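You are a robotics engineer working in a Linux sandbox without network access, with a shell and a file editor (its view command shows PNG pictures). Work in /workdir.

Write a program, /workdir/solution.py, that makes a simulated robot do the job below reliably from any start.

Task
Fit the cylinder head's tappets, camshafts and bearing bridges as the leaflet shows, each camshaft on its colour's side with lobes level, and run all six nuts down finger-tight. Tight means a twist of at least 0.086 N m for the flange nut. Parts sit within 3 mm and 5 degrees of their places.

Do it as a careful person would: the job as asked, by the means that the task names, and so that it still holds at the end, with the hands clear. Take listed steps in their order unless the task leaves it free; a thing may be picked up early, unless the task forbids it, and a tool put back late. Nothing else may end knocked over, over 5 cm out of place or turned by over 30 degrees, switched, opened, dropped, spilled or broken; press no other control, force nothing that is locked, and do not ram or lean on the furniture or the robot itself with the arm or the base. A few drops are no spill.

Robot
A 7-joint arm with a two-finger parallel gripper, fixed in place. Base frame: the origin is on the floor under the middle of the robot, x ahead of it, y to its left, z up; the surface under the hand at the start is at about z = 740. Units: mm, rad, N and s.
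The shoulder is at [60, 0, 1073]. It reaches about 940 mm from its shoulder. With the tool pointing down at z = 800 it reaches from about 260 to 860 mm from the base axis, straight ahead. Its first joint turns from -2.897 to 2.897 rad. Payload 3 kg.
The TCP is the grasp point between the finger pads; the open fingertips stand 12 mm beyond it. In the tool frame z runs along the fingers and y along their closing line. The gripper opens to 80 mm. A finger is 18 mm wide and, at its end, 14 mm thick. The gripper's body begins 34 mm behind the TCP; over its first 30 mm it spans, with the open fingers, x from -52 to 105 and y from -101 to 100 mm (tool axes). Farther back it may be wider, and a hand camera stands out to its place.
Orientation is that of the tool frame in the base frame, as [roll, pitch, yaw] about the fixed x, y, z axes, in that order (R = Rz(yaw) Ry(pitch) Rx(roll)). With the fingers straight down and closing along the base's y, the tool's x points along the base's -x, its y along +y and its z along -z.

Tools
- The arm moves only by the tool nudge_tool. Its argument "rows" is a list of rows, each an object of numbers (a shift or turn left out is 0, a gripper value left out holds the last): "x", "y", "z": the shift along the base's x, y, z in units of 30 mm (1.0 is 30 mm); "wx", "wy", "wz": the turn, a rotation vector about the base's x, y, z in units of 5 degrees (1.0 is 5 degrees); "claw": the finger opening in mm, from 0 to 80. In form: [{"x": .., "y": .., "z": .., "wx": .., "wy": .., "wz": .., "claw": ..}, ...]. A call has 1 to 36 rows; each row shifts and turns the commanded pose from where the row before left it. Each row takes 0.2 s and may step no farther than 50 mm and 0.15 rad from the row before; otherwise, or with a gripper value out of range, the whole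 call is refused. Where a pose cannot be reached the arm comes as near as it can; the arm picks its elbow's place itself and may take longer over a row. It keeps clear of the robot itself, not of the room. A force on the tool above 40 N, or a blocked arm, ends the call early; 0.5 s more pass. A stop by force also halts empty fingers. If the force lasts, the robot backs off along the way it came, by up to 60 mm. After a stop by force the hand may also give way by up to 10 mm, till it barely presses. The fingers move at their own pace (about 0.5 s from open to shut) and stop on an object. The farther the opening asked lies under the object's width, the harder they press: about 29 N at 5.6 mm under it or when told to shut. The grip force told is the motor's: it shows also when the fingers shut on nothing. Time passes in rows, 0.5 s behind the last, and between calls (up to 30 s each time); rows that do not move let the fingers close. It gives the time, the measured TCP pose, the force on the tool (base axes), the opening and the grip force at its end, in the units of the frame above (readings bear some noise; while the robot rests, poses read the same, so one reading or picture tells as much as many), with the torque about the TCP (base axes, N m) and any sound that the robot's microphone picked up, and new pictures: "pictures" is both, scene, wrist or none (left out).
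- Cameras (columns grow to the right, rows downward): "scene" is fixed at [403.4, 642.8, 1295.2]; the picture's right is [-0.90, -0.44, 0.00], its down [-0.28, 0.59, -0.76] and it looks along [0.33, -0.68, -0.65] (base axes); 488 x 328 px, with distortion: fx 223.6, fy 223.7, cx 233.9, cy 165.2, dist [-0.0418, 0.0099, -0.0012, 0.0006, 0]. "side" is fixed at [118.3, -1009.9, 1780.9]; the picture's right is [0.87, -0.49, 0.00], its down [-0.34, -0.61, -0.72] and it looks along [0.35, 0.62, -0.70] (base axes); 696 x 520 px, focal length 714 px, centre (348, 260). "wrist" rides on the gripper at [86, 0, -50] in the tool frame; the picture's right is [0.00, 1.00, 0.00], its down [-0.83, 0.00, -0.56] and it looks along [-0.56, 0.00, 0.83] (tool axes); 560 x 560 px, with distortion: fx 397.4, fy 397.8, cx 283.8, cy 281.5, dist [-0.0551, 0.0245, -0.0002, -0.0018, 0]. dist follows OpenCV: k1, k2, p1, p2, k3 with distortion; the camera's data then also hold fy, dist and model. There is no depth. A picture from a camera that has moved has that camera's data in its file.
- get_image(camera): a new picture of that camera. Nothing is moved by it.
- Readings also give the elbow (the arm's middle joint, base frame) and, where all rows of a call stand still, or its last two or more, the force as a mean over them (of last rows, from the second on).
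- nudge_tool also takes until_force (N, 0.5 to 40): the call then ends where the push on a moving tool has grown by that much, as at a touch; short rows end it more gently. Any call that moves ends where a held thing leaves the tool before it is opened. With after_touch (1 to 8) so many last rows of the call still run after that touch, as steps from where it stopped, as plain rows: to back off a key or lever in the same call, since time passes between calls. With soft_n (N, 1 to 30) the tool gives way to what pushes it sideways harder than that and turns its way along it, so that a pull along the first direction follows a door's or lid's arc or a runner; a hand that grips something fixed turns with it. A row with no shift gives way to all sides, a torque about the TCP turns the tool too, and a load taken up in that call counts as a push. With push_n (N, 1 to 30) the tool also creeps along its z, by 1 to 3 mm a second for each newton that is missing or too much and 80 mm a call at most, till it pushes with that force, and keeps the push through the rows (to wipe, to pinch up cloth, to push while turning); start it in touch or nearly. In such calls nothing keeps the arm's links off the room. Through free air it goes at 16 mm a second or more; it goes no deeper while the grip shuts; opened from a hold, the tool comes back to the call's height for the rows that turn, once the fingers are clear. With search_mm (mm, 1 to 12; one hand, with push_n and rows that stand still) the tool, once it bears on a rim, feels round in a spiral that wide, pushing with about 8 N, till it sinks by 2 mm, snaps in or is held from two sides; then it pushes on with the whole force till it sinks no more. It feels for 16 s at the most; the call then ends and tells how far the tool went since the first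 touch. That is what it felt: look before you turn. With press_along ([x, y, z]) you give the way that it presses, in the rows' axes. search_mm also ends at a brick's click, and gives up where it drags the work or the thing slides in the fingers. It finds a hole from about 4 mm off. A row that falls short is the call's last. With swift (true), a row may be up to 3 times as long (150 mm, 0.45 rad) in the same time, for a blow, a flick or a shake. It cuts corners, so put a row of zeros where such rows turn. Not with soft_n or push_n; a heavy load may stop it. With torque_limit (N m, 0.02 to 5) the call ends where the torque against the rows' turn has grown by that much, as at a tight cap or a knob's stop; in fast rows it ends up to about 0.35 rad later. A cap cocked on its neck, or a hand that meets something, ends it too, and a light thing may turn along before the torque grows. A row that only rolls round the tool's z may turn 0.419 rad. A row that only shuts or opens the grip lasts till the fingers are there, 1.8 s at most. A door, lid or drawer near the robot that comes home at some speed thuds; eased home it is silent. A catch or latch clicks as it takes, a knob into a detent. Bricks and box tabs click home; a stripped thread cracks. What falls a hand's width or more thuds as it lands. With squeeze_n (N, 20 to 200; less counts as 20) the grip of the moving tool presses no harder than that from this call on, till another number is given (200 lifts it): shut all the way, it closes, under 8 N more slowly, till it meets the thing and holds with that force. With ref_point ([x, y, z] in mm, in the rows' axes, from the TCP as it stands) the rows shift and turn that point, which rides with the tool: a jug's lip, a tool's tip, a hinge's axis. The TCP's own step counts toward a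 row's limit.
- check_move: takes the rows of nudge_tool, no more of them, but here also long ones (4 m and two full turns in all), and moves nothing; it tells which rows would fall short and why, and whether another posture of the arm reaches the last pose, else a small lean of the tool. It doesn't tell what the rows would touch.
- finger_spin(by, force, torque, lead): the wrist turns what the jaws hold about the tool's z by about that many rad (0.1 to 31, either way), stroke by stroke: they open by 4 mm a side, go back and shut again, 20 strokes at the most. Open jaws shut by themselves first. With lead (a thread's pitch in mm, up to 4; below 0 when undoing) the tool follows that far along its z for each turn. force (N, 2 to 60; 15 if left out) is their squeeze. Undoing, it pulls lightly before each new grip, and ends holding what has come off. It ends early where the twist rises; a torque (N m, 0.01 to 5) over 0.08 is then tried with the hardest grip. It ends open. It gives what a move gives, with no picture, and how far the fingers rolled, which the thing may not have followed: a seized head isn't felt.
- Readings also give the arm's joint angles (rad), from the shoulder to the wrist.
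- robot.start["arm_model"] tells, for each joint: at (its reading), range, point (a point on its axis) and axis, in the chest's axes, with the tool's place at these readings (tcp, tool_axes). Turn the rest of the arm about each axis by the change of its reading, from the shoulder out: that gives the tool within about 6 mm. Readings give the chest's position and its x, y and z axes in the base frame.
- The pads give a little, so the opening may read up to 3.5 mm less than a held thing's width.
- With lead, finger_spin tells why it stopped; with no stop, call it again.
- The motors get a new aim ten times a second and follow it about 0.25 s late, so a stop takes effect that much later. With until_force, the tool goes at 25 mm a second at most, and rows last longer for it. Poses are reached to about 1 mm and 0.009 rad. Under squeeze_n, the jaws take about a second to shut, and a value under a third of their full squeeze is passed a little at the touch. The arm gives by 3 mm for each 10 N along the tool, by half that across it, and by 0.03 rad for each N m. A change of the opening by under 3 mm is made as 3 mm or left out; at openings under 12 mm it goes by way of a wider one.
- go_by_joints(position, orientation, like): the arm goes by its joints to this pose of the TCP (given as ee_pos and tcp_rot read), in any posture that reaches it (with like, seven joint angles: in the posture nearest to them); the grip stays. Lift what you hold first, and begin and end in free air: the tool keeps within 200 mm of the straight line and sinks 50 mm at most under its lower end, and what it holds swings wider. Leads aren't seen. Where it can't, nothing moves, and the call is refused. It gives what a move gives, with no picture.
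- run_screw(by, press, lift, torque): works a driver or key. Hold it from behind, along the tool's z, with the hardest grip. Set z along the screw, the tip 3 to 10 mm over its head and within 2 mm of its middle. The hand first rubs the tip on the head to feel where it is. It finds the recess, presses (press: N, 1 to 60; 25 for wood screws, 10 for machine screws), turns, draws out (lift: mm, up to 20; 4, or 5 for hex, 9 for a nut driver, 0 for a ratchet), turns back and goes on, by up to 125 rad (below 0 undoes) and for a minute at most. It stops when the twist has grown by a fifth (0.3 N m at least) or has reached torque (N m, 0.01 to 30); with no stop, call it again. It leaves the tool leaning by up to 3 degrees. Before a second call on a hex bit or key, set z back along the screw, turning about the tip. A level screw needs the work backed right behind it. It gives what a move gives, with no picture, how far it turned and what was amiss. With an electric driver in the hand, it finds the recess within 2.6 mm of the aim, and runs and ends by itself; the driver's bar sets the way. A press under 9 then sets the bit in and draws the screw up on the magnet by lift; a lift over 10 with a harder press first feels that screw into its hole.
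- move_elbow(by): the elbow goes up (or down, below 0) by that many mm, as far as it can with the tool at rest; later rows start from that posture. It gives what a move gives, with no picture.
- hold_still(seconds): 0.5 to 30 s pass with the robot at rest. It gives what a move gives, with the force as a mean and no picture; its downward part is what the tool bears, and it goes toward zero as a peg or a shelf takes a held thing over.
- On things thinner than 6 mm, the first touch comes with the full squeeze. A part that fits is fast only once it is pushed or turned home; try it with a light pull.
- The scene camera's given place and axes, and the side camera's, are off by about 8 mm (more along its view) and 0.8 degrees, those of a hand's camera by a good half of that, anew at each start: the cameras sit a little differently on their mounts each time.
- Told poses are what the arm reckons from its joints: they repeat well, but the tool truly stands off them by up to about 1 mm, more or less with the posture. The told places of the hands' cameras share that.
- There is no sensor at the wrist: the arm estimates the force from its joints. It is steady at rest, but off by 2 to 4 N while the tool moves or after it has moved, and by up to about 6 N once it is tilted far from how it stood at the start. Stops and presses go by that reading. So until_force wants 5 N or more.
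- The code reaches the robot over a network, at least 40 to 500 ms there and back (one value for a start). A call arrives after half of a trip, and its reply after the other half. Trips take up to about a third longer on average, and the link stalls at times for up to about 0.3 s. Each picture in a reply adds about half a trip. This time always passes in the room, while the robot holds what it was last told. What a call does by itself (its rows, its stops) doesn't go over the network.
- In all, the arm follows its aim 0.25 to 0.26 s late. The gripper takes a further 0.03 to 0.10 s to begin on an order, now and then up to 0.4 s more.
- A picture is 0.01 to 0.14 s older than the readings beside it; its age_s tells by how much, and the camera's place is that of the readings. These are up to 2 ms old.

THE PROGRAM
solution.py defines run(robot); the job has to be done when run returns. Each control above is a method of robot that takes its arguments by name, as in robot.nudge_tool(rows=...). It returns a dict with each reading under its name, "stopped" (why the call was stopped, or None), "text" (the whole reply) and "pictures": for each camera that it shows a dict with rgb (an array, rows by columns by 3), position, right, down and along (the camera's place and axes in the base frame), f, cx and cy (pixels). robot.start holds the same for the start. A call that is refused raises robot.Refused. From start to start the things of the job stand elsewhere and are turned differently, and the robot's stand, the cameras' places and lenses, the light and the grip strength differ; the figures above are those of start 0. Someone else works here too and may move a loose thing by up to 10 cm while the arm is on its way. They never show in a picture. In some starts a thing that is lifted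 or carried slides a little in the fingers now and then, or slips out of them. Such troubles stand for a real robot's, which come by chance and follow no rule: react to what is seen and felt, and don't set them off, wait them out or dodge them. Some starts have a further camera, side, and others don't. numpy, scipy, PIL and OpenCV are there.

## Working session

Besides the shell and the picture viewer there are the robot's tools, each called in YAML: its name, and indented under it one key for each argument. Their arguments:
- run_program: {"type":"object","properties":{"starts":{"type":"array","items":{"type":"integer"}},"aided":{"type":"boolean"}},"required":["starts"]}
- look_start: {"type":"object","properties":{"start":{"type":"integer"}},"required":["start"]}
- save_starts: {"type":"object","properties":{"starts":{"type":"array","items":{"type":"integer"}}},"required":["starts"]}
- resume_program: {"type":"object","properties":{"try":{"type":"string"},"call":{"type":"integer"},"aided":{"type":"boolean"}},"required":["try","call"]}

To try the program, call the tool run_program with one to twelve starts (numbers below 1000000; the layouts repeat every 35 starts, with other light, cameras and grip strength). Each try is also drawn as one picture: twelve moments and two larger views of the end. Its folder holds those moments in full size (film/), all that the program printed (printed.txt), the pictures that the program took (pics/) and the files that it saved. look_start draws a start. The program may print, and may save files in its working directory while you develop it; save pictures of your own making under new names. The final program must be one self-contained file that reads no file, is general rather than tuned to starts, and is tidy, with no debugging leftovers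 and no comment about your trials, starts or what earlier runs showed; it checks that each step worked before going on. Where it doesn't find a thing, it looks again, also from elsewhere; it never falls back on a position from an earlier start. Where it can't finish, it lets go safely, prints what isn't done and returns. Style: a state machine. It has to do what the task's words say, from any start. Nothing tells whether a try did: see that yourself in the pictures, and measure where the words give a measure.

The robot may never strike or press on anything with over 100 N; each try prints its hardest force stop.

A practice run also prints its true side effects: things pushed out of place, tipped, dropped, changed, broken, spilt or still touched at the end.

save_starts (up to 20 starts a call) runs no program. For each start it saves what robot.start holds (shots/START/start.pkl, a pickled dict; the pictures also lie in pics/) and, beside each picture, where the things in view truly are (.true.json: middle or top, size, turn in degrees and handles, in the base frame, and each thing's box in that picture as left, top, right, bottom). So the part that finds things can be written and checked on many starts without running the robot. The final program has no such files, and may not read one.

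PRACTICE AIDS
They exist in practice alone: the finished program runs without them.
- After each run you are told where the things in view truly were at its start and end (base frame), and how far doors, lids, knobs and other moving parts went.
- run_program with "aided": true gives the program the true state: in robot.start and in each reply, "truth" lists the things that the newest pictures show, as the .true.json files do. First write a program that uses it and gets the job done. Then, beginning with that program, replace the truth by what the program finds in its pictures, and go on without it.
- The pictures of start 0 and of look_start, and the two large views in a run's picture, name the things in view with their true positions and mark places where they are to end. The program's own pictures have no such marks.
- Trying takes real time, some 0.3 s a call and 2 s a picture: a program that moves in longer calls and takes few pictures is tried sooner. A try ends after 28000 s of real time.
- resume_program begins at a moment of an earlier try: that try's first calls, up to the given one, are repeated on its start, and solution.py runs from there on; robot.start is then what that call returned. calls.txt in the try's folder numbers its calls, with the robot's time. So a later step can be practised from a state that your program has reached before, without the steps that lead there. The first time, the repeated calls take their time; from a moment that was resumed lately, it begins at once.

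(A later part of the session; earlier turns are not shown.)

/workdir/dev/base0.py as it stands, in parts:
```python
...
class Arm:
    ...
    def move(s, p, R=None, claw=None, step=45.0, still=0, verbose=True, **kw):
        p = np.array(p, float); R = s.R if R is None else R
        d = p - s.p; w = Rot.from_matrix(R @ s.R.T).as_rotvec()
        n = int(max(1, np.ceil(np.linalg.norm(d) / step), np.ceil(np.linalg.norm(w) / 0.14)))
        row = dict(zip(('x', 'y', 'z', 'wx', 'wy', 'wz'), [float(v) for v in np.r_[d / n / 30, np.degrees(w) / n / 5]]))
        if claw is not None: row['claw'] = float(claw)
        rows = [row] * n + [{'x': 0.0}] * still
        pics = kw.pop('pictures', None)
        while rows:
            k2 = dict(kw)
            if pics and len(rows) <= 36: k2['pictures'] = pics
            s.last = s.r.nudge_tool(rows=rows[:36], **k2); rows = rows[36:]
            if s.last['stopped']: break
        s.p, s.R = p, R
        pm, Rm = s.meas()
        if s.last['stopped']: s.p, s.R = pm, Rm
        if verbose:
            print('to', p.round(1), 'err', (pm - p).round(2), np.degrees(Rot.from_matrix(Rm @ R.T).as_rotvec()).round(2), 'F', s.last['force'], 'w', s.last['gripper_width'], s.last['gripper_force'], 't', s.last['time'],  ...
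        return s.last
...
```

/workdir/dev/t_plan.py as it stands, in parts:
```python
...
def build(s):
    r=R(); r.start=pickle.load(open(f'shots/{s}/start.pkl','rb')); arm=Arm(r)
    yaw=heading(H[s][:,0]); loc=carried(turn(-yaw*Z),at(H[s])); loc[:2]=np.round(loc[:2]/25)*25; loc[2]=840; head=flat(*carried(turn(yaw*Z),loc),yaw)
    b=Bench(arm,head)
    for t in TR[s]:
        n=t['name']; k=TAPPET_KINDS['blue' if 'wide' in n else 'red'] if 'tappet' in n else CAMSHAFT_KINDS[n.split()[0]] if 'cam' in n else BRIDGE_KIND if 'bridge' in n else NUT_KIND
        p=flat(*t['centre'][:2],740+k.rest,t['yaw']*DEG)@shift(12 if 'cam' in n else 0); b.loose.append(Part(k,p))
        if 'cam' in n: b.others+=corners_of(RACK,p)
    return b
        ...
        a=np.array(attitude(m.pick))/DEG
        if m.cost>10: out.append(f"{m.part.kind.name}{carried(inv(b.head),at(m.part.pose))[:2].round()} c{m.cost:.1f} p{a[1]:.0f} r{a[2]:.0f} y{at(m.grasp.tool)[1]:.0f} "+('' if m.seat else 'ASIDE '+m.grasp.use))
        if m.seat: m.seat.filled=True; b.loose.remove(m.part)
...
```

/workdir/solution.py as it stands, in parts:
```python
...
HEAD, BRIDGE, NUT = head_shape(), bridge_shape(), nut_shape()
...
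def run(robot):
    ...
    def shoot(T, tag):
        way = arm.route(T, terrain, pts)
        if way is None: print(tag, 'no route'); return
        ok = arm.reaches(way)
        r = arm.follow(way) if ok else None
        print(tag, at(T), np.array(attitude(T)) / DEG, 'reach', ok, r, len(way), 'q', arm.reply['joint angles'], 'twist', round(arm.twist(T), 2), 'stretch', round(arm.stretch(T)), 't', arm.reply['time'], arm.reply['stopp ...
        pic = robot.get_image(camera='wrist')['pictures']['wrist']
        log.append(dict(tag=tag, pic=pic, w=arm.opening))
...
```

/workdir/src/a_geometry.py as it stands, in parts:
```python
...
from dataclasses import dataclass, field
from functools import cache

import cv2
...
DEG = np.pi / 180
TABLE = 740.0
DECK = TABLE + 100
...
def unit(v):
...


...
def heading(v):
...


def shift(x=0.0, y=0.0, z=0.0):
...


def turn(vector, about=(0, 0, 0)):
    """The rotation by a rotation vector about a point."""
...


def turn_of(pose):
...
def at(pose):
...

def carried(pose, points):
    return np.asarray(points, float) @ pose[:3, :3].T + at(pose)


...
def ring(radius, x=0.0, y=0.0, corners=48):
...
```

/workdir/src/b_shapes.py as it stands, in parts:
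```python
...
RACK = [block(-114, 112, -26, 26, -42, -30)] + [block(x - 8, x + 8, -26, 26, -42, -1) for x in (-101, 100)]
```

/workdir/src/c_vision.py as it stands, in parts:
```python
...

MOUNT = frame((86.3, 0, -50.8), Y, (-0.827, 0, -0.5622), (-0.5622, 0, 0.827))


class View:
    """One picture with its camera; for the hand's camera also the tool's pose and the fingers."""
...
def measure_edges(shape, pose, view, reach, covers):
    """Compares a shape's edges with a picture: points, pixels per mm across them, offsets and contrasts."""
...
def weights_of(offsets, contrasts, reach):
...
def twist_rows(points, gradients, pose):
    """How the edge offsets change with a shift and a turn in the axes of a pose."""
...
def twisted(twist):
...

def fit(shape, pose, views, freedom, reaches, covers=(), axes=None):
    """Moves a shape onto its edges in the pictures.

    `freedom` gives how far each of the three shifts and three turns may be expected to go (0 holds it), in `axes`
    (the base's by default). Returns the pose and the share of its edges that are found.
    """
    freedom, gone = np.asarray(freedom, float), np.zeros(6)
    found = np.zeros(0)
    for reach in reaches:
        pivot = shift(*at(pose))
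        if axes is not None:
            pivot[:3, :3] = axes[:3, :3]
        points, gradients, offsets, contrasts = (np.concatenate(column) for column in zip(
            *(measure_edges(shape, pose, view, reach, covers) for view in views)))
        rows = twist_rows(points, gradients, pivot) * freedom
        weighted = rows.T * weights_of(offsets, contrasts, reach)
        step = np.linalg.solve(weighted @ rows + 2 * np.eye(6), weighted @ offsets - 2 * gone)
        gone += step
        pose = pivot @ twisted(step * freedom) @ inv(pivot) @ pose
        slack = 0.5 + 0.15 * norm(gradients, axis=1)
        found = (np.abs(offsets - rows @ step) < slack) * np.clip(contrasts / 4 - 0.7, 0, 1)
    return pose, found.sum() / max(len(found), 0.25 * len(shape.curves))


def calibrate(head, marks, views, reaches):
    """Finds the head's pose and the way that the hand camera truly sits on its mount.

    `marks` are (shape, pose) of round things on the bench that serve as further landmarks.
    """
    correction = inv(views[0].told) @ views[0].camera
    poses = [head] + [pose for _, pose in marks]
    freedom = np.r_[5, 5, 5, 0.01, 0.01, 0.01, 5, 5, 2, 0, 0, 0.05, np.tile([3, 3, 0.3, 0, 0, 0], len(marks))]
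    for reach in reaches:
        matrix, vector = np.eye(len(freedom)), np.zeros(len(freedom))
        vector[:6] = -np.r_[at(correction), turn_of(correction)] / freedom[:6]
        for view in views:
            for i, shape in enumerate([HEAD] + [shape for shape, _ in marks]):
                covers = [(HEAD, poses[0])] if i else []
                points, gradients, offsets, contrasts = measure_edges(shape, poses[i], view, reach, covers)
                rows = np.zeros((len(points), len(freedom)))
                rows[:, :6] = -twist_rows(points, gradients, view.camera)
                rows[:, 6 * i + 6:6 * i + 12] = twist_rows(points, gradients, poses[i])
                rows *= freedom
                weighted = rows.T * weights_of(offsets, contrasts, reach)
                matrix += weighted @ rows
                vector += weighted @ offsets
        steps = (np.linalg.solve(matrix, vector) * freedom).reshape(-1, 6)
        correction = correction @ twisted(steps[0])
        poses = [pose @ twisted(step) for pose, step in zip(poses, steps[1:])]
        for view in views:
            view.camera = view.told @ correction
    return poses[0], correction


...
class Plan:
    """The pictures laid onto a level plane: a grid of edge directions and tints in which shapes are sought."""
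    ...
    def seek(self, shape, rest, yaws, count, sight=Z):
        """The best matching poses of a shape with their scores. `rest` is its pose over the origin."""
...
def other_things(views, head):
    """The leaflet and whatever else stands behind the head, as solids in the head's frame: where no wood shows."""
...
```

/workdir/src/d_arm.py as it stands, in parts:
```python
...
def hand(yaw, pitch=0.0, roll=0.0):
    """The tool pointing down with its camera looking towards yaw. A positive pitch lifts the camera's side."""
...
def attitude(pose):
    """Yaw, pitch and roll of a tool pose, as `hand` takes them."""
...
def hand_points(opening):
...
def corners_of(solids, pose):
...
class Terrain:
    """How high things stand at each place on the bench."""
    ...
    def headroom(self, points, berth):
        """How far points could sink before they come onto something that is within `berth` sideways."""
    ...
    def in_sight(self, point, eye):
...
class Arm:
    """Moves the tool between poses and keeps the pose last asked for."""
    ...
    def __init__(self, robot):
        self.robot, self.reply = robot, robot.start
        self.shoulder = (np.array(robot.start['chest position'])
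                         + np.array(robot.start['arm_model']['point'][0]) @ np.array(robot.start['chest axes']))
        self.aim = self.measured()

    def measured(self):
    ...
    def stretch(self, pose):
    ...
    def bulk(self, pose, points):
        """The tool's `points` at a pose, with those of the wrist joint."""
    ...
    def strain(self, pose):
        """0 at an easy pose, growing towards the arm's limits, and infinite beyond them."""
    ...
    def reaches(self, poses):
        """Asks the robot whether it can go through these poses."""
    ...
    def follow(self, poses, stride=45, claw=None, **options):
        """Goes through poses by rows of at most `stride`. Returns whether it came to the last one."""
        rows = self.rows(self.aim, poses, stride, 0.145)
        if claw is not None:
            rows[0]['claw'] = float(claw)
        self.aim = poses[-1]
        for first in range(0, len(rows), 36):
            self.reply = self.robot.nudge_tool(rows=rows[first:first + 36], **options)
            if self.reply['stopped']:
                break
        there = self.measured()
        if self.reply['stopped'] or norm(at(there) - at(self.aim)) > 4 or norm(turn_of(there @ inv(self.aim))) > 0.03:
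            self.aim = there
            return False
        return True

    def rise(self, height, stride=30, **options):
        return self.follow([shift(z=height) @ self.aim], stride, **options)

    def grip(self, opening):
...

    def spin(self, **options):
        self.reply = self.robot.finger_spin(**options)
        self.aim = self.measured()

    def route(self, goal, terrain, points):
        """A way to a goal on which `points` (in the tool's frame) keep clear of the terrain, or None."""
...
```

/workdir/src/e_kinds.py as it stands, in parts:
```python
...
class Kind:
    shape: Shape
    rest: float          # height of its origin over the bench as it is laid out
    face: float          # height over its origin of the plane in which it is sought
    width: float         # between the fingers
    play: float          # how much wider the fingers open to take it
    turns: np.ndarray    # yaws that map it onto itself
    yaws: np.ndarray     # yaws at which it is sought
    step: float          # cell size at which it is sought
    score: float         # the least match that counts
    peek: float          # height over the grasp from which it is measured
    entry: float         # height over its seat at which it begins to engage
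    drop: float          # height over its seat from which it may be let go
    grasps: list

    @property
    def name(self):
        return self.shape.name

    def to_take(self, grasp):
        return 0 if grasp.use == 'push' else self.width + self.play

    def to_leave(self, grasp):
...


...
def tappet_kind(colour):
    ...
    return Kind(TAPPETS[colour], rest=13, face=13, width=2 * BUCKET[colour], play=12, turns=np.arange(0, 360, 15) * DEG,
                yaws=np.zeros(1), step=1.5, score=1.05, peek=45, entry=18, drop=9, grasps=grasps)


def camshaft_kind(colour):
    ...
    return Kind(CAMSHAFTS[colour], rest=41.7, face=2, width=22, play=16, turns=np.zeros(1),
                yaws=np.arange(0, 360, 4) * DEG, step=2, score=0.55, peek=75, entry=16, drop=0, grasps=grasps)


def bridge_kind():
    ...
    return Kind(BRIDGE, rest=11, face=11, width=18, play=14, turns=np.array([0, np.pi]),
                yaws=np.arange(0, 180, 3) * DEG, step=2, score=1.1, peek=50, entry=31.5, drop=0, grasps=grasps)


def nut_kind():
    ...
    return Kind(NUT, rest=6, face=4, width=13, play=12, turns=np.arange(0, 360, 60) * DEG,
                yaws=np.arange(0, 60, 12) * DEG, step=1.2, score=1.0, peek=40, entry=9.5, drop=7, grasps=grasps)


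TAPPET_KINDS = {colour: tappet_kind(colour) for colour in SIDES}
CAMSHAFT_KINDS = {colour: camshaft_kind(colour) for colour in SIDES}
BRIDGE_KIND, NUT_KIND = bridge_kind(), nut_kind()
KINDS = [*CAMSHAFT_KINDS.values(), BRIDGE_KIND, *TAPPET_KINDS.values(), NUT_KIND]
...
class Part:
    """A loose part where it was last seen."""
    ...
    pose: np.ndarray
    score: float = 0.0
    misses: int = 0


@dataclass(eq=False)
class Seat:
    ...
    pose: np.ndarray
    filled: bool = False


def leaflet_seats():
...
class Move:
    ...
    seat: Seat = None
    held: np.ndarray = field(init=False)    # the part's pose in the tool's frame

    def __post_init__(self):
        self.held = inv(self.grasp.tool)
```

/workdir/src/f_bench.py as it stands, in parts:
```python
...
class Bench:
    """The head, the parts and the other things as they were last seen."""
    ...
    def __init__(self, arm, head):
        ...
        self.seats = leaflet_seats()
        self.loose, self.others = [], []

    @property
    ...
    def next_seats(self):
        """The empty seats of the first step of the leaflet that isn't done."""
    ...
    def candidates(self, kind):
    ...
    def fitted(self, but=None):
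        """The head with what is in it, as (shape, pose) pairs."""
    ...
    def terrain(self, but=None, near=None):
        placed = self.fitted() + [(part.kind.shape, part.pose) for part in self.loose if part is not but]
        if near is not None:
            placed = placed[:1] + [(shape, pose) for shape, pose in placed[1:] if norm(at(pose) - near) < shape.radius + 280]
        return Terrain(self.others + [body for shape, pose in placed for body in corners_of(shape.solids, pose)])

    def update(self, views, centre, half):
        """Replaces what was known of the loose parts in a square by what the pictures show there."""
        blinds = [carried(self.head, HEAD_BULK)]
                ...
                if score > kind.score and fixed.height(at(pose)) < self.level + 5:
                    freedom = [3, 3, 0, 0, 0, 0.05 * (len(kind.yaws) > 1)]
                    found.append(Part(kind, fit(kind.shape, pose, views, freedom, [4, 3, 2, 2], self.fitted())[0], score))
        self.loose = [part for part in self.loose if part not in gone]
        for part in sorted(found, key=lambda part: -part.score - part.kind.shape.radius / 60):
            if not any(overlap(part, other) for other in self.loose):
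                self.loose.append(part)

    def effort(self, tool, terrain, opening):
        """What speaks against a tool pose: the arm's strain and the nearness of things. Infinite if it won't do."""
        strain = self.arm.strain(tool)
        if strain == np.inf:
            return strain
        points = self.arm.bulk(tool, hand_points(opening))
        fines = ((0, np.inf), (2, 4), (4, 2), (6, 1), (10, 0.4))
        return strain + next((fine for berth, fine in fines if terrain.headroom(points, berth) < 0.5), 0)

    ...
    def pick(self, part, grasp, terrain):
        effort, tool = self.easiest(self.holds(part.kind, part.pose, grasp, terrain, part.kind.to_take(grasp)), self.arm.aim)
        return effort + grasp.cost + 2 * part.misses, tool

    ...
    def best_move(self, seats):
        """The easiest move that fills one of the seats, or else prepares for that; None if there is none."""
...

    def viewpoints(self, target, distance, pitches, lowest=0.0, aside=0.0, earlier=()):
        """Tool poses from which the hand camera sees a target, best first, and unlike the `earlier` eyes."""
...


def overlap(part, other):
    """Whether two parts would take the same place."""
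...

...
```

```bash
cd /workdir; python3 - <<'E'
s=open('src/c_vision.py').read()
a=s.index('def fit('); b=s.index('def calibrate(')
s=s[:a]+'''def fit(shape, pose, views, freedom, reaches, covers=(), pivot=None):
    """Moves a shape onto its edges in the pictures. Returns its pose and the share of its edges that are found.

    `freedom` gives how far each of the three shifts and three turns may be expected to go (0 holds it),
    in the frame `pivot`, which is the shape's own by default.
    """
    freedom, gone = np.asarray(freedom, float), np.zeros(6)
    pivot = pose if pivot is None else pivot
    riding = inv(pivot) @ pose
    found = np.zeros(0)
    for reach in reaches:
        points, gradients, offsets, contrasts = (np.concatenate(column) for column in zip(
            *(measure_edges(shape, pivot @ riding, view, reach, covers) for view in views)))
        rows = twist_rows(points, gradients, pivot) * freedom
        weighted = rows.T * weights_of(offsets, contrasts, reach)
        step = np.linalg.solve(weighted @ rows + 2 * np.eye(6), weighted @ offsets - 2 * gone)
        gone += step
        pivot = pivot @ twisted(step * freedom)
        slack = 0.5 + 0.15 * norm(gradients, axis=1)
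        found = (np.abs(offsets - rows @ step) < slack) * np.clip(contrasts / 4 - 0.7, 0, 1)
    return pivot @ riding, found.sum() / max(len(found), 0.25 * len(shape.curves))


def best_fit(shape, pose, views, freedom, starts, covers=(), pivot=None):
    """The best of the fits that begin at a pose displaced by each of `starts`, which are twists in the frame `pivot`."""
    pivot = pose if pivot is None else pivot
    fits = []
    for start in starts:
        moved = pivot @ twisted(np.asarray(start, float))
        fits.append(fit(shape, moved @ inv(pivot) @ pose, views, freedom, CLOSING_IN, covers, moved))
    return max(fits, key=lambda result: result[1])


'''+s[b:]
s=s.replace("(-0.5622, 0, 0.827))\n","(-0.5622, 0, 0.827))\nCLOSING_IN = (9, 7, 5, 4, 3, 2, 2)    # how far from a shape's edges, in pixels, those of the picture are sought\n")
open('src/c_vision.py','w').write(s)

s=open('src/e_kinds.py').read()
s=s.replace('''    score: float = 0.0
    misses: int = 0
''','''    score: float = 0.0
    misses: int = 0
    measured: bool = False
''')
s=s.replace("    peek: float  ","    sure: float          # the least share of its edges that a close picture has to show\n    peek: float  ")
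s=s.replace("score=1.05,","score=1.05, sure=0.4,").replace("score=0.55,","score=0.55, sure=0.35,").replace("score=1.1,","score=1.1, sure=0.45,").replace("score=1.0,","score=1.0, sure=0.35,")
s=s.replace('''    filled: bool = False
''','''    filled: bool = False
    failures: int = 0
''')
open('src/e_kinds.py','w').write(s)

s=open('src/f_bench.py').read()
s=s.replace("        self.loose, self.others = [], []\n","        self.loose, self.others, self.racks = [], [], {}\n        self.shunned = []    # tool poses at which something has gone wrong\n")
s=s.replace('''        if near is not None:
            placed = placed[:1] + [(shape, pose) for shape, pose in placed[1:] if norm(at(pose) - near) < shape.radius + 280]
        return Terrain(self.others + [body for shape, pose in placed for body in corners_of(shape.solids, pose)])
''','''        if near is not None:
            placed = placed[:1] + [(shape, pose) for shape, pose in placed[1:] if norm(at(pose) - near) < shape.radius + 280]
        racks = [body for pose in self.racks.values() for body in corners_of(RACK, pose)]
        return Terrain(self.others + racks + [body for shape, pose in placed for body in corners_of(shape.solids, pose)])
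''')
s=s.replace('''            if not any(overlap(part, other) for other in self.loose):
                self.loose.append(part)
''','''            if not any(overlap(part, other) for other in self.loose):
                part.misses = sum(old.misses for old in gone if norm(at(old.pose) - at(part.pose)) < 6)
                self.loose.append(part)
        self.racks.update({kind: part.pose for kind in CAMSHAFT_KINDS.values() for part in self.candidates(kind)})
''')
s=s.replace('''        return strain + next((fine''','''        strain += 3 * sum(alike(tool, other, 25, 12 * DEG) for other in self.shunned)
        return strain + next((fine''')
s=s.replace("return effort + grasp.cost + 2 * part.misses, tool","return effort + grasp.cost + 0.5 * (part.misses + (not part.measured)), tool")
a=s.index('    def viewpoints('); b=s.index('def overlap(')
s=s[:a]+'''    def viewpoints(self, target, distance, pitches, twist, lowest, aside):
        """Tool poses from which the hand camera sees a target, best first: near the given twist and first pitch."""
        terrain, options = self.terrain(), []
        for yaw in np.arange(0, 360, 15) * DEG:
            for order, pitch in enumerate(pitches):
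                camera = hand(yaw, pitch * DEG) @ MOUNT
                eye = target + aside * camera[:3, 0] - distance * unit(camera[:3, 2] - 0.07 * camera[:3, 1])
                tool = shift(*(eye - at(camera))) @ hand(yaw, pitch * DEG)
                points = self.arm.bulk(tool, hand_points(80))
                if terrain.headroom(points, 14) > 15 and points[:, 2].min() > lowest:
                    cost = (self.arm.strain(tool) + 0.5 * order + 0.8 * abs(self.arm.twist(tool) - twist)
                            + 3 * (not terrain.in_sight(target, eye)))
                    options.append((cost, len(options), tool))
        return [tool for cost, _, tool in sorted(options) if cost < np.inf]


'''+s[b:]
open('src/f_bench.py','w').write(s)

s=open('src/a_geometry.py').read()
s=s.replace('''def carried(''','''def alike(pose, other, distance, angle):
    return norm(at(pose) - at(other)) < distance and norm(turn_of(pose @ inv(other))) < angle


def carried(''')
s=s.replace("from functools import cache\n","from enum import Enum, auto\nfrom functools import cache\n")
open('src/a_geometry.py','w').write(s)

s=open('src/d_arm.py').read()
s=s.replace("if self.reply['stopped'] or norm(at(there) - at(self.aim)) > 4 or norm(turn_of(there @ inv(self.aim))) > 0.03:","if self.reply['stopped'] or not alike(there, self.aim, 6, 0.04):")
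s=s.replace('''    def rise(self''','''    def feel(self, goal, force, stride, enough):
        """Goes straight to a pose, or till it touches something. Returns how far short of the pose it stays.

        A touch farther off than `enough` is tried again, as the arm's estimate of the force may err.
        """
        short = norm(at(goal) - at(self.aim))
        for _ in range(3):
            if self.follow([goal], stride, until_force=force):
                return 0.0
            before, short = short, norm(at(goal) - at(self.aim))
            if short < enough or before - short < 1.5:
                break
        return short

    def rise(self''')
open('src/d_arm.py','w').write(s)
s=open('dev/t_plan.py').read()
s=s.replace("if 'cam' in n: b.others+=corners_of(RACK,p)","if 'cam' in n: b.racks[k]=p")
open('dev/t_plan.py','w').write(s)
E
cat > src/g_job.py <<'E'
# ---------------------------------------------------------------- the job

class State(Enum):
    FIND_HEAD = auto()
    CALIBRATE = auto()
    SURVEY = auto()
    CHOOSE = auto()
    APPROACH = auto()
    LOOK_AGAIN = auto()
    GRASP = auto()
    SLIDE = auto()
    CARRY = auto()
    SET_DOWN = auto()
    ALIGN = auto()
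    INSERT = auto()
    FASTEN = auto()
    VERIFY = auto()
    INSPECT = auto()
    WITHDRAW = auto()
    DONE = auto()


ABOVE_ALL = TABLE + 305    # the hand stays higher than this until it has seen what stands on the bench
TORQUE = 0.14
SURVEYED = ((300, 80), (260, -130), (100, 270), (-120, 270), (-260, 110), (-320, -100))


class Job:
    """The state machine. Each state has a method of its name, which returns the next state."""

    def __init__(self, robot):
        self.robot, self.arm = robot, Arm(robot)
        self.correction = np.eye(4)
        self.bench = self.move = self.missed_at = None
        self.head_views = []
        self.searches = 0

    def run(self):
        state = State.FIND_HEAD
        while state is not State.DONE:
            note('==', state.name)  #dev
            state = getattr(self, state.name.lower())()

    # ------------------------------------------------------------ seeing and moving

    def look(self):
        return View(self.robot.get_image(camera='wrist')['pictures']['wrist'], self.arm.opening, self.correction)

    def travel(self, goal, opening=None, then=()):
        """Takes the hand, and what it holds, to a pose from which it can go on through the poses `then`."""
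        points = hand_points(round(max(self.arm.opening, opening or 0)))
        if self.holds():
            points = np.r_[points, carried(self.move.held, self.move.part.kind.shape.skin)]
        way = self.arm.route(goal, self.bench.terrain(), points)
        if way is None or not self.arm.reaches(way + list(then)):
            note('no way', way is None, at(goal), np.array(attitude(goal)) / DEG, self.arm.stretch(goal), self.arm.twist(goal), self.arm.reply['joint angles'])  #dev
            return False
        return self.arm.follow(way, 30 if self.holds() else 45, claw=opening)

    def look_at(self, target, distance, pitches, twist=None, lowest=0.0, aside=0.0):
        """A list with one picture of a target, or an empty one if the arm can't get there."""
        twist = self.arm.twist(self.arm.aim) if twist is None else twist * DEG
        for tool in self.bench.viewpoints(target, distance, pitches, twist, lowest, aside)[:12:2]:
            if self.travel(tool, 80):
                return [self.look()]
        return []

    def holds(self):
        return self.arm.reply['gripper_force'] > 5 and self.arm.opening > 9

    def measure_held(self, view):
        """Finds how the part sits in the fingers. Returns whether the picture shows it there."""
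        move, kind = self.move, self.move.part.kind
        starts = [(0, 0, z, 0, pitch * DEG, 0) for z in (0, 3, 7) for pitch in (0, 6, -6, 13, -13)]
        freedom = (2, 0.3, 1.5, 0.05 if kind in CAMSHAFT_KINDS.values() else 0.01, 0.05, 0.01)
        pose, quality = best_fit(kind.shape, view.tool @ move.held, [view], freedom, starts, pivot=view.tool)
        note('held', kind.name, f'q{quality:.2f}', six(inv(view.tool) @ pose @ move.grasp.tool), 'w', self.arm.opening)  #dev
        keep('held', view, [(kind.shape, pose)], prior=view.tool @ move.held)  #dev
        if quality > kind.sure:
            move.held = inv(view.tool) @ pose
        return quality > kind.sure

    def head_in(self, view, covers):
        """The head's pose as a picture shows it. This takes out the arm's error in its present posture."""
        head = self.bench.head
        pose, quality = fit(HEAD, head, [view], (1, 1, 0.7, 0, 0, 0.002), CLOSING_IN[2:], covers + self.bench.fitted()[1:])
        note('head', f'q{quality:.2f}', six(inv(head) @ pose))  #dev
        return pose if quality > 0.3 and alike(pose, head, 3.5, 0.02) else head

    def let_go(self):
        move = self.move
        self.arm.grip(move.part.kind.to_leave(move.grasp))
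        self.arm.rise(move.part.kind.peek, 15)

    def missed(self, place):
        self.missed_at = place
        return State.LOOK_AGAIN

    # ------------------------------------------------------------ finding the things

    def find_head(self):
        def sighting(view, centre=(200, 0, DECK), half=750, step=4):
            found = Plan([view], centre, half, step).seek(HEAD, shift(z=DECK), np.arange(0, 360, 6) * DEG, 1)
            return found[0] if found else (0, shift(500, 0, DECK))

        def guesses():
            views = [View(picture, self.arm.opening if camera == 'wrist' else None)
                     for camera, picture in self.robot.start['pictures'].items()]
            yield from sorted(map(sighting, views), key=lambda found: -found[0])
            for bearing in (0, 45, 90, -45, -90):
                for view in self.look_at(carried(turn(bearing * DEG * Z), (560, 0, DECK)), 450, (26, 18, 10), 0, ABOVE_ALL):
                    yield sighting(view)

        for score, guess in guesses():
            self.bench = Bench(self.arm, guess)
            for view in self.look_at(at(guess), 380, (30, 22, 14), -120, ABOVE_ALL) if score > 0.4 else ():
                note('guess', score, at(guess))  #dev
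                score, self.bench.head = sighting(view, at(guess), 260, 3)
                note('seen', score, at(self.bench.head))  #dev
                if score > 0.6:
                    return State.CALIBRATE
        print('The cylinder head was not found: nothing is fitted.')
        return State.DONE

    def calibrate(self):
        head = self.bench.head
        for twist, aside, pitches in ((-130, 95, (30, 22, 14)), (-70, -95, (14, 22, 30)), (0, 0, (34, 26, 18)),
                                      (70, 95, (14, 22, 30)), (130, -95, (30, 22, 14))):
            self.head_views += self.look_at(at(head), 325, pitches, twist, ABOVE_ALL, aside)
        if len(self.head_views) < 3:
            return State.WITHDRAW
        yaws = heading(head[:, 0]) + np.arange(-8, 9, 2) * DEG
        head = Plan(self.head_views, at(head), 200, 2).seek(HEAD, shift(z=DECK), yaws, 1)[0][1]
        self.bench.head, self.correction = calibrate(head, [], self.head_views, (10, 8, 8, 6, 5, 4, 3, 3))
        note('cal', six(self.bench.head), six(self.correction))  #dev
        return State.SURVEY

    def survey(self):
        bench, first = self.bench, not self.searches
        pitches = (32, 24, 16, 8) if first else (16, 24, 8, 32)
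        twist = None if first else 100 * np.cos(2 * self.searches)
        views = [view for x, y in SURVEYED for view in self.look_at(
            carried(bench.head, (x, y, -90)), 430, pitches, twist, ABOVE_ALL * first)]
        self.searches += 1
        if first:
            bench.others = corners_of(other_things(self.head_views + views, bench.head), bench.head)
        bench.update(views, at(bench.head), 540)
        if first:
            marks = [(kind.shape, part.pose) for kind in TAPPET_KINDS.values() for part in bench.candidates(kind)]
            bench.head, self.correction = calibrate(bench.head, marks, self.head_views + views, (6, 5, 4, 3, 3, 2, 2, 2, 1.5))
            note('cal', six(bench.head), six(self.correction))  #dev
            bench.refine(views)
            for view in self.head_views: keep('cal', view, [(HEAD, bench.head)])  #dev
        for view in views: keep('survey', view, [(p.kind.shape, p.pose) for p in bench.loose], head=bench.head, others=bench.others)  #dev
        inventory(bench)  #dev
        return State.CHOOSE

    def look_again(self):
        spot = np.r_[self.missed_at[:2], self.bench.level + 15]
        twist = self.arm.twist(self.arm.aim) / DEG
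        views = self.look_at(spot, 300, (32, 24, 16, 8))
        views += self.look_at(spot, 300, (14, 22, 6), twist - np.copysign(100, twist))
        self.bench.update(views, spot, 260)
        for view in views: keep('again', view, [(p.kind.shape, p.pose) for p in self.bench.loose], head=self.bench.head)  #dev
        inventory(self.bench)  #dev
        return State.CHOOSE

    # ------------------------------------------------------------ taking a part

    def choose(self):
        seats = self.bench.next_seats()
        if not seats or seats[0].step > LAST_STEP:  #dev
            return State.INSPECT  #dev
        if not seats:
            return State.INSPECT
        if min(seat.failures for seat in seats) > 3:
            return State.WITHDRAW
        self.move = self.bench.best_move(seats)
        if self.move is None:
            return State.SURVEY if self.searches < 4 else State.WITHDRAW
        m = self.move; note('move', m.part.kind.name, at(inv(self.bench.head) @ m.part.pose), m.grasp.use, f'c{m.cost:.1f}', np.array(attitude(m.pick)) / DEG, '->', at(m.seat.pose) if m.seat else 'aside', np.array(attitude(inv(self.bench.head) @ m.place)) / DEG)  #dev
        return State.APPROACH

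    def approach(self):
        move, bench = self.move, self.bench
        part, kind = move.part, move.part.kind
        if not self.travel(shift(z=kind.peek) @ move.pick, kind.to_take(move.grasp), [move.pick]):
            bench.shunned.append(move.pick)
            part.misses += 0.25
            return State.CHOOSE
        view = self.look()
        yaws = (0, 20, -20) if kind is NUT_KIND else (0,)
        starts = [(x, y, 0, 0, 0, yaw * DEG) for x, y in [(0, 0), *ring(3, corners=4)] for yaw in yaws]
        freedom = (3, 3, 0.7, 0.04 * (kind in CAMSHAFT_KINDS.values()), 0, kind.slew)
        pose, quality = best_fit(kind.shape, part.pose, [view], freedom, starts, bench.fitted())
        note('peek', f'q{quality:.2f}', six(inv(part.pose) @ pose))  #dev
        keep('peek', view, [(kind.shape, pose)], prior=part.pose)  #dev
        if quality < kind.sure:
            part.misses += 1
            return self.missed(at(part.pose))
        as_planned = part.measured or alike(pose, part.pose, 3, 4 * DEG)
        move.pick = pose @ inv(part.pose) @ move.pick
        part.pose, part.measured = pose, True
        return State.GRASP if as_planned else State.CHOOSE

    def grasp(self):
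        move, arm = self.move, self.arm
        part, kind = move.part, move.part.kind
        over = shift(z=kind.peek) @ move.pick
        arm.follow([over])
        short = arm.feel(move.pick, 8, 5, 2.5)
        note('down', short, six(inv(move.pick) @ arm.measured()))  #dev
        if short < 2.5:
            if move.grasp.use == 'push':
                return State.SLIDE
            note('grip', arm.grip(0))  #dev
            if abs(arm.grip(0) - kind.width) < 2.5:
                self.bench.loose.remove(part)
                return State.SLIDE if move.grasp.use == 'drag' else State.CARRY
            arm.grip(kind.to_take(move.grasp))
        arm.follow([over], 15)
        self.bench.shunned.append(move.pick)
        part.misses += 1
        return self.missed(at(part.pose))

    def slide(self):
        move = self.move
        self.arm.feel(move.place, 12, 5, 10)
        middle = at(self.arm.aim @ move.held)
        if move.grasp.use == 'push':
            self.arm.follow([shift(*4 * unit(at(move.pick) - at(move.place))) @ self.arm.aim])
        self.let_go()
        return self.missed(middle)

    def carry(self):
        move, arm, kind = self.move, self.arm, self.move.part.kind
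        arm.rise(kind.peek - 15, 10)
        if self.holds():
            self.measure_held(self.look())
            goal = move.goal @ inv(move.held)
            height = kind.entry + 7 if move.seat else 20
            if self.travel(shift(z=height) @ goal, then=[goal]):
                return State.ALIGN if move.seat else State.SET_DOWN
        if not self.holds():
            note('LOST', arm.reply['stopped'], at(arm.aim))  #dev
            return self.missed(at(arm.aim))
        self.bench.shunned.append(move.place)
        return self.put_back()

    def put_back(self):
        move = self.move
        move.seat, move.goal = None, move.pick @ inv(move.grasp.tool)
        self.travel(shift(z=20) @ move.goal @ inv(move.held))
        return State.SET_DOWN

    def set_down(self):
        move = self.move
        self.measure_held(self.look())
        place = move.goal @ inv(move.held)
        self.arm.follow([shift(z=20) @ place], 15)
        self.arm.feel(shift(z=-2) @ place, 6, 2, 5)
        move.part.pose, move.part.measured = move.goal, False
        self.bench.loose.append(move.part)
        self.let_go()
        return State.CHOOSE

    # ------------------------------------------------------------ fitting it

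    def align(self):
        move, arm, kind = self.move, self.arm, self.move.part.kind
        for _ in range(4):
            view = self.look()
            if not self.holds():
                return self.missed(at(arm.aim))
            self.measure_held(view)
            head = self.head_in(view, [(kind.shape, view.tool @ move.held)])
            move.place = head @ inv(self.bench.head) @ move.goal @ inv(move.held)
            wanted = shift(z=kind.entry + 7) @ move.place
            error = wanted @ inv(view.tool)
            aside = norm((carried(error, at(view.tool @ move.held)) - at(view.tool @ move.held))[:2])
            note('align', six(inv(view.tool) @ wanted), aside)  #dev
            keep('align', view, [(HEAD, head), (kind.shape, view.tool @ move.held)], head=self.bench.head)  #dev
            move.bias = arm.aim @ inv(view.tool)
            if aside < 0.5 and norm(turn_of(error)) < 0.006:
                break
            arm.follow([move.bias @ wanted], 10)
        return State.INSERT

    def insert(self):
        move, arm, kind = self.move, self.arm, self.move.part.kind
        end = kind.drop if kind.drop else -2
        short = arm.feel(shift(z=end) @ move.bias @ move.place, kind.push, 2, kind.lodged - end)
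        gap = at(arm.measured())[2] - at(move.place)[2]
        note('insert', short, 'gap', gap, six(inv(move.place) @ arm.measured()), arm.reply['force'], arm.reply['stopped'])  #dev
        keep('in', self.look(), [])  #dev
        if gap > kind.lodged and self.holds():
            arm.press(8, search_mm=3)
            gap = at(arm.measured())[2] - at(move.place)[2]
            note('search', 'gap', gap, six(inv(move.place) @ arm.measured()), arm.reply['text'][-300:])  #dev
        if gap > kind.lodged and self.holds():
            move.seat.failures += 1
            arm.follow([shift(z=kind.entry + 7) @ move.place], 10)
            return State.ALIGN if move.seat.failures % 3 else self.put_back()
        if kind is NUT_KIND and self.holds():
            return State.FASTEN
        self.let_go()
        return State.VERIFY

    def fasten(self):
        arm = self.arm
        for _ in range(4):
            arm.spin(by=31, force=20, torque=TORQUE, lead=1.25)
            note('spin', 'gap', at(arm.measured())[2] - at(self.move.place)[2], six(inv(self.move.place) @ arm.measured())[:22], arm.reply['text'].split('chest axes')[1].split('\n', 1)[1].replace('\n', ' '), arm.reply['joint angles'])  #dev
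            if arm.reply['stopped']:
                break
        arm.rise(NUT_KIND.peek, 15)
        return State.VERIFY

    def verify(self):
        seat, kind = self.move.seat, self.move.part.kind
        view = self.look()
        seated = self.head_in(view, [(kind.shape, self.bench.head @ seat.pose)]) @ inv(self.bench.head) @ self.move.goal
        yaws = (0, 20, -20) if kind is NUT_KIND else (0,)
        starts = [(0, 0, z, 0, 0, yaw * DEG) for z in (0, 3, 6) for yaw in yaws]
        pose, quality = best_fit(kind.shape, seated, [view], kind.rattle, starts, self.bench.fitted())
        note('verify', f'q{quality:.2f}', six(inv(seated) @ pose))  #dev
        keep('verify', view, [(kind.shape, pose, self.bench.fitted())], prior=seated)  #dev
        seat.filled = True
        return State.CHOOSE

    def inspect(self):
        for twist in (-60, 60):
            for view in self.look_at(at(self.bench.head), 270, (16, 24, 8), twist):
                keep('inspect', view, self.bench.fitted(), head=self.bench.head)  #dev
        return State.WITHDRAW

    def withdraw(self):
        self.arm.rise(max(0.0, ABOVE_ALL + 30 - at(self.arm.aim)[2]))
        for seat in self.bench.seats:
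            if not seat.filled:
                print(f'Not done: the {seat.kind.name} at {at(seat.pose)[:2]} mm from the middle of the head.')
        return State.DONE


def run(robot):
    watch(robot)  #dev
    Job(robot).run()
E
cat > dev/hooks.py <<'E'


import pickle, time as _time
np.set_printoptions(precision=1, suppress=True, linewidth=250)
_clock = [0.0]
def watch(robot):
    for name in ('nudge_tool', 'finger_spin', 'hold_still', 'move_elbow'):
        def wrapped(f=getattr(robot, name), **k):
            r = f(**k); _clock[0] = r.get('time', _clock[0])
            if r.get('stopped') and 'as much as was asked' not in r['stopped']: note('STOP', r['stopped'][:160], r['ee_pos'], r['force'])
            if 'heard' in r['text'] or 'sound' in r['text']: note('SOUND', [l for l in r['text'].split('\n') if 'heard' in l or 'sound' in l])
            return r
        try: setattr(robot, name, wrapped)
        except Exception as e: print('no wrap', e)
def six(p): return str(at(p).round(1)) + str((turn_of(p) / DEG).round(1))
def note(*a):
    with open('notes.txt', 'a') as f: print(f'{_clock[0]:.0f}', *[f'{x:.2f}' if isinstance(x, (float, np.floating)) else x for x in a], file=f)
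_kept = [0]
def keep(tag, view, items, **extra):
    d = dict(tag=tag, t=_clock[0], jpg=cv2.imencode('.jpg', view.rgb[..., ::-1], [1, 97, cv2.IMWRITE_JPEG_SAMPLING_FACTOR, cv2.IMWRITE_JPEG_SAMPLING_FACTOR_444])[1].tobytes(), focal=view.focal, centre=view.centre, lens=view.lens, told=view.told, camera=view.camera,
             opening=2 * abs(view.fingers[0].corners[:, 1]).min() if view.fingers else None, items=[(it[0].name, it[1]) for it in items], **extra)
    with open('log.pkl', 'ab') as f: pickle.dump(d, f)
    note('  #', _kept[0], tag); _kept[0] += 1
def inventory(bench):
    for kind in KINDS:
        ps = [p for p in bench.loose if p.kind is kind]
        if ps or bench.wanted(kind): note('  have', kind.name, bench.wanted(kind), ' '.join(f'{at(inv(bench.head) @ p.pose)[:2].round()}{p.score:.2f}' for p in ps))
E
cat > build.py <<'E'
import sys, glob, re
dev = len(sys.argv) > 1
text = ''.join(open(f).read().rstrip('\n') + '\n\n\n' for f in sorted(glob.glob('/workdir/src/[a-y]_*.py'))).rstrip('\n') + '\n'
if dev:
    text += open('/workdir/dev/hooks.py').read() + f'LAST_STEP = {sys.argv[1]}\n' + ''.join(open(f).read() for f in sys.argv[2:])
else:
    text = ''.join(l for l in text.splitlines(True) if not l.rstrip().endswith('#dev'))
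compile(text, 'solution.py', 'exec')
open('/workdir/solution.py', 'w').write(text)
print(len(text.splitlines()), 'lines')
E
python3 - <<'E'
s=open('/workdir/src/e_kinds.py').read()
s=s.replace('''    grasps: list

''','''    lodged: float        # height over its seat under which it has surely gone in
    push: float          # the force with which it is put in
    slew: float          # how far its yaw may be off when it has been seen from afar
    rattle: tuple        # how far it can shift and turn in its seat
    grasps: list

''')
s=s.replace("entry=18, drop=9,","entry=18, drop=9, lodged=13,\n                push=8, slew=0, rattle=(0.5, 0.5, 3, 0.02, 0.02, 0),")
s=s.replace("entry=16, drop=0,","entry=16, drop=0,\n                lodged=2.5, push=10, slew=0.02, rattle=(2, 0.5, 1.5, 0.08, 0.01, 0.003),")
s=s.replace("entry=31.5, drop=0,","entry=31.5, drop=0,\n                lodged=2.5, push=8, slew=0.03, rattle=(0.7, 0.7, 2, 0.01, 0.01, 0.005),")
s=s.replace("entry=9.5, drop=7,","entry=9.5, drop=5,\n                lodged=8.8, push=6, slew=0.3, rattle=(0.5, 0.5, 3, 0, 0, 0.3),")
s=s.replace('''    held: np.ndarray = field(init=False)    # the part's pose in the tool's frame

    def __post_init__(self):
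        self.held = inv(self.grasp.tool)
''','''    held: np.ndarray = field(init=False)    # the part's pose in the tool's frame
    goal: np.ndarray = field(init=False)    # the part's pose at the end
    bias: np.ndarray = field(init=False)    # from where the tool is to where it is told to be

    def __post_init__(self):
        self.held = inv(self.grasp.tool)
        self.goal = self.place @ self.held
''')
open('/workdir/src/e_kinds.py','w').write(s)
s=open('/workdir/src/d_arm.py').read()
s=s.replace('''    def spin(self''','''    def press(self, force, **options):
        self.reply = self.robot.nudge_tool(rows=[{'z': 0.0}] * 5, push_n=force, press_along=[0, 0, -1], **options)
        self.aim = self.measured()

    def spin(self''')
open('/workdir/src/d_arm.py','w').write(s)
s=open('/workdir/src/f_bench.py').read()
s=s.replace('''                    freedom = [3, 3, 0, 0, 0, 0.05 * (len(kind.yaws) > 1)]
                    found.append(Part(kind, fit(kind.shape, pose, views, freedom, [4, 3, 2, 2], self.fitted())[0], score))
''','''                    found.append(Part(kind, pose, score))
''')
s=s.replace('''                self.loose.append(part)
        self.racks.update(''','''                self.loose.append(part)
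        self.refine(views, [part for part in self.loose if part in found])

    def refine(self, views, parts):
        for part in parts:
            kind = part.kind
            part.pose[2, 3] = self.level + kind.rest
            part.pose = fit(kind.shape, part.pose, views, (3, 3, 0, 0, 0, kind.slew), (4, 3, 2, 2), self.fitted())[0]
        self.racks.update(''')
open('/workdir/src/f_bench.py','w').write(s)
s=open('/workdir/src/g_job.py').read()
s=s.replace("bench.refine(views)","bench.refine(views, bench.loose)")
s=s.replace('''            note('grip', arm.grip(0))  #dev
            if abs(arm.grip(0) - kind.width) < 2.5:
''','''            arm.grip(0)
            note('grip', arm.opening, arm.reply['gripper_force'])  #dev
            if abs(arm.opening - kind.width) < 2.5:
''')
open('/workdir/src/g_job.py','w').write(s)
E
python3 build.py 5
```

```text
1493 lines
```

run_program:
  starts: [0,13]

```text
start 0: the program ran to its end; ended at 487 s after 382 calls; force stops 0; side effects: none; picture: runs/009_start0/film.png
truly, at the start (base frame, mm): blue inlet camshaft middle [601.0, -407.0, 781.0], turned -78.0 degrees; wide bucket tappet middle [521.0, 308.0, 753.0], turned -87.0 degrees; wide bucket tappet middle [619.0, 159.0, 753.0], turned -91.0 degrees; wide bucket tappet middle [665.0, 240.0, 753.0], turned -89.0 degrees; wide bucket tappet middle [703.0, 45.0, 753.0], turned -86.0 degrees; red exhaust camshaft middle [674.0, -393.0, 781.0], turned -78.0 degrees; narrow bucket tappet middle [611.0, 221.0, 753.0], turned -95.0 degrees; narrow bucket tappet middle [653.0, 79.0, 753.0], turned -75.0 degrees; narrow bucket tappet middle [617.0, 302.0, 753.0], turned -92.0 degrees; narrow bucket tappet middle [721.0, 177.0, 753.0],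 turned -94.0 degrees; bearing bridge middle [492.0, 245.0, 751.0], turned -75.0 degrees; bearing bridge middle [439.0, 183.0, 751.0], turned -94.0 degrees; bearing bridge middle [492.0, 110.0, 751.0], turned -68.0 degrees; flange nut middle [378.0, -260.0, 746.0], turned -85.0 degrees; flange nut middle [520.0, -257.0, 746.0], turned -87.0 degrees; flange nut middle [460.0, -312.0, 746.0], turned -55.0 degrees
truly, at the end (base frame, mm): blue inlet camshaft middle [615.0, -88.0, 864.0], turned -90.0 degrees; wide bucket tappet middle [615.0, -31.0, 835.0], turned -135.0 degrees; wide bucket tappet middle [615.0, -131.0, 835.0], turned 79.0 degrees; wide bucket tappet middle [615.0, -69.0, 835.0], turned -174.0 degrees; wide bucket tappet middle [615.0, -169.0, 835.0], turned -173.0 degrees; red exhaust camshaft middle [535.0, -89.0, 864.0], turned -90.0 degrees; narrow bucket tappet middle [535.0, -131.0, 835.0], turned -143.0 degrees; narrow bucket tappet middle [535.0, -169.0, 835.0], turned -90.0 degrees; narrow bucket tappet middle [535.0, -30.0, 835.0], turned -133.0 degrees; narrow bucket tappet middle [535.0, -69.0, 835.0], turned -125.0 degrees; bearing bridge middle [575.0, -100.0, 875.0], turned -90.0 degrees; bearing bridge middle [575.0, -199.0, 875.0], turned -90.0 degrees; bearing bridge middle [575.0, 0.0, 875.0], turned 90.0 degrees; flange nut middle [378.0, -260.0, 746.0], turned -85.0 degrees; flange nut middle [520.0, -257.0, 746.0], turned -87.0 degrees; flange nut middle [460.0, -312.0, 746.0], turned -55.0 degrees
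Not done: the nut at [  0. -69.] mm from the middle of the head.
Not done: the nut at [ 0. 69.] mm from the middle of the head.
Not done: the nut at [-100.  -69.] mm from the middle of the head.
Not done: the nut at [-100.   69.] mm from the middle of the head.
Not done: the nut at [100. -69.] mm from the middle of the head.
Not done: the nut at [100.  69.] mm from the middle of the head.

start 13: the program ran to its end; ended at 464 s after 359 calls; force stops 0; side effects: none; picture: runs/009_start13/film.png
truly, at the start (base frame, mm): blue inlet camshaft middle [634.0, -415.0, 781.0], turned -76.0 degrees; wide bucket tappet middle [498.0, 226.0, 753.0], turned -74.0 degrees; wide bucket tappet middle [552.0, 190.0, 753.0], turned -89.0 degrees; wide bucket tappet middle [739.0, 252.0, 753.0], turned -63.0 degrees; wide bucket tappet middle [757.0, -3.0, 753.0], turned -90.0 degrees; red exhaust camshaft middle [705.0, -397.0, 781.0], turned -76.0 degrees; narrow bucket tappet middle [599.0, 253.0, 753.0], turned -66.0 degrees; narrow bucket tappet middle [593.0, 49.0, 753.0], turned -115.0 degrees; narrow bucket tappet middle [644.0, 354.0, 753.0], turned -88.0 degrees; narrow bucket tappet middle [611.0, 105.0, 753.0], turned -83.0 degrees; bearing bridge middle [462.0, 289.0, 751.0], turned -92.0 degrees; bearing bridge middle [437.0, 66.0, 751.0], turned -94.0 degrees; bearing bridge middle [493.0, 128.0, 751.0], turned -101.0 degrees; flange nut middle [537.0, -249.0, 746.0], turned -71.0 degrees; flange nut middle [435.0, -289.0, 746.0], turned -68.0 degrees; flange nut middle [543.0, -354.0, 746.0], turned -66.0 degrees
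truly, at the end (base frame, mm): blue inlet camshaft middle [615.0, -88.0, 864.0], turned -90.0 degrees; wide bucket tappet middle [615.0, -130.0, 835.0], turned -174.0 degrees; wide bucket tappet middle [615.0, -68.0, 835.0], turned -117.0 degrees; wide bucket tappet middle [615.0, -31.0, 835.0], turned -155.0 degrees; wide bucket tappet middle [615.0, -169.0, 835.0], turned -135.0 degrees; red exhaust camshaft middle [535.0, -88.0, 864.0], turned -90.0 degrees; narrow bucket tappet middle [535.0, -69.0, 835.0], turned -110.0 degrees; narrow bucket tappet middle [535.0, -169.0, 835.0], turned -115.0 degrees; narrow bucket tappet middle [535.0, -31.0, 835.0], turned -148.0 degrees; narrow bucket tappet middle [535.0, -131.0, 835.0], turned -113.0 degrees; bearing bridge middle [575.0, -200.0, 875.0], turned -90.0 degrees; bearing bridge middle [575.0, -100.0, 875.0], turned -90.0 degrees; bearing bridge middle [575.0, 0.0, 875.0], turned -90.0 degrees; flange nut middle [537.0, -249.0, 746.0], turned -71.0 degrees; flange nut middle [435.0, -289.0, 746.0], turned -68.0 degrees; flange nut middle [543.0, -354.0, 746.0], turned -66.0 degrees
Not done: the nut at [  0. -69.] mm from the middle of the head.
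Not done: the nut at [ 0. 69.] mm from the middle of the head.
Not done: the nut at [-100.  -69.] mm from the middle of the head.
Not done: the nut at [-100.   69.] mm from the middle of the head.
Not done: the nut at [100. -69.] mm from the middle of the head.
Not done: the nut at [100.  69.] mm from the middle of the head.
```

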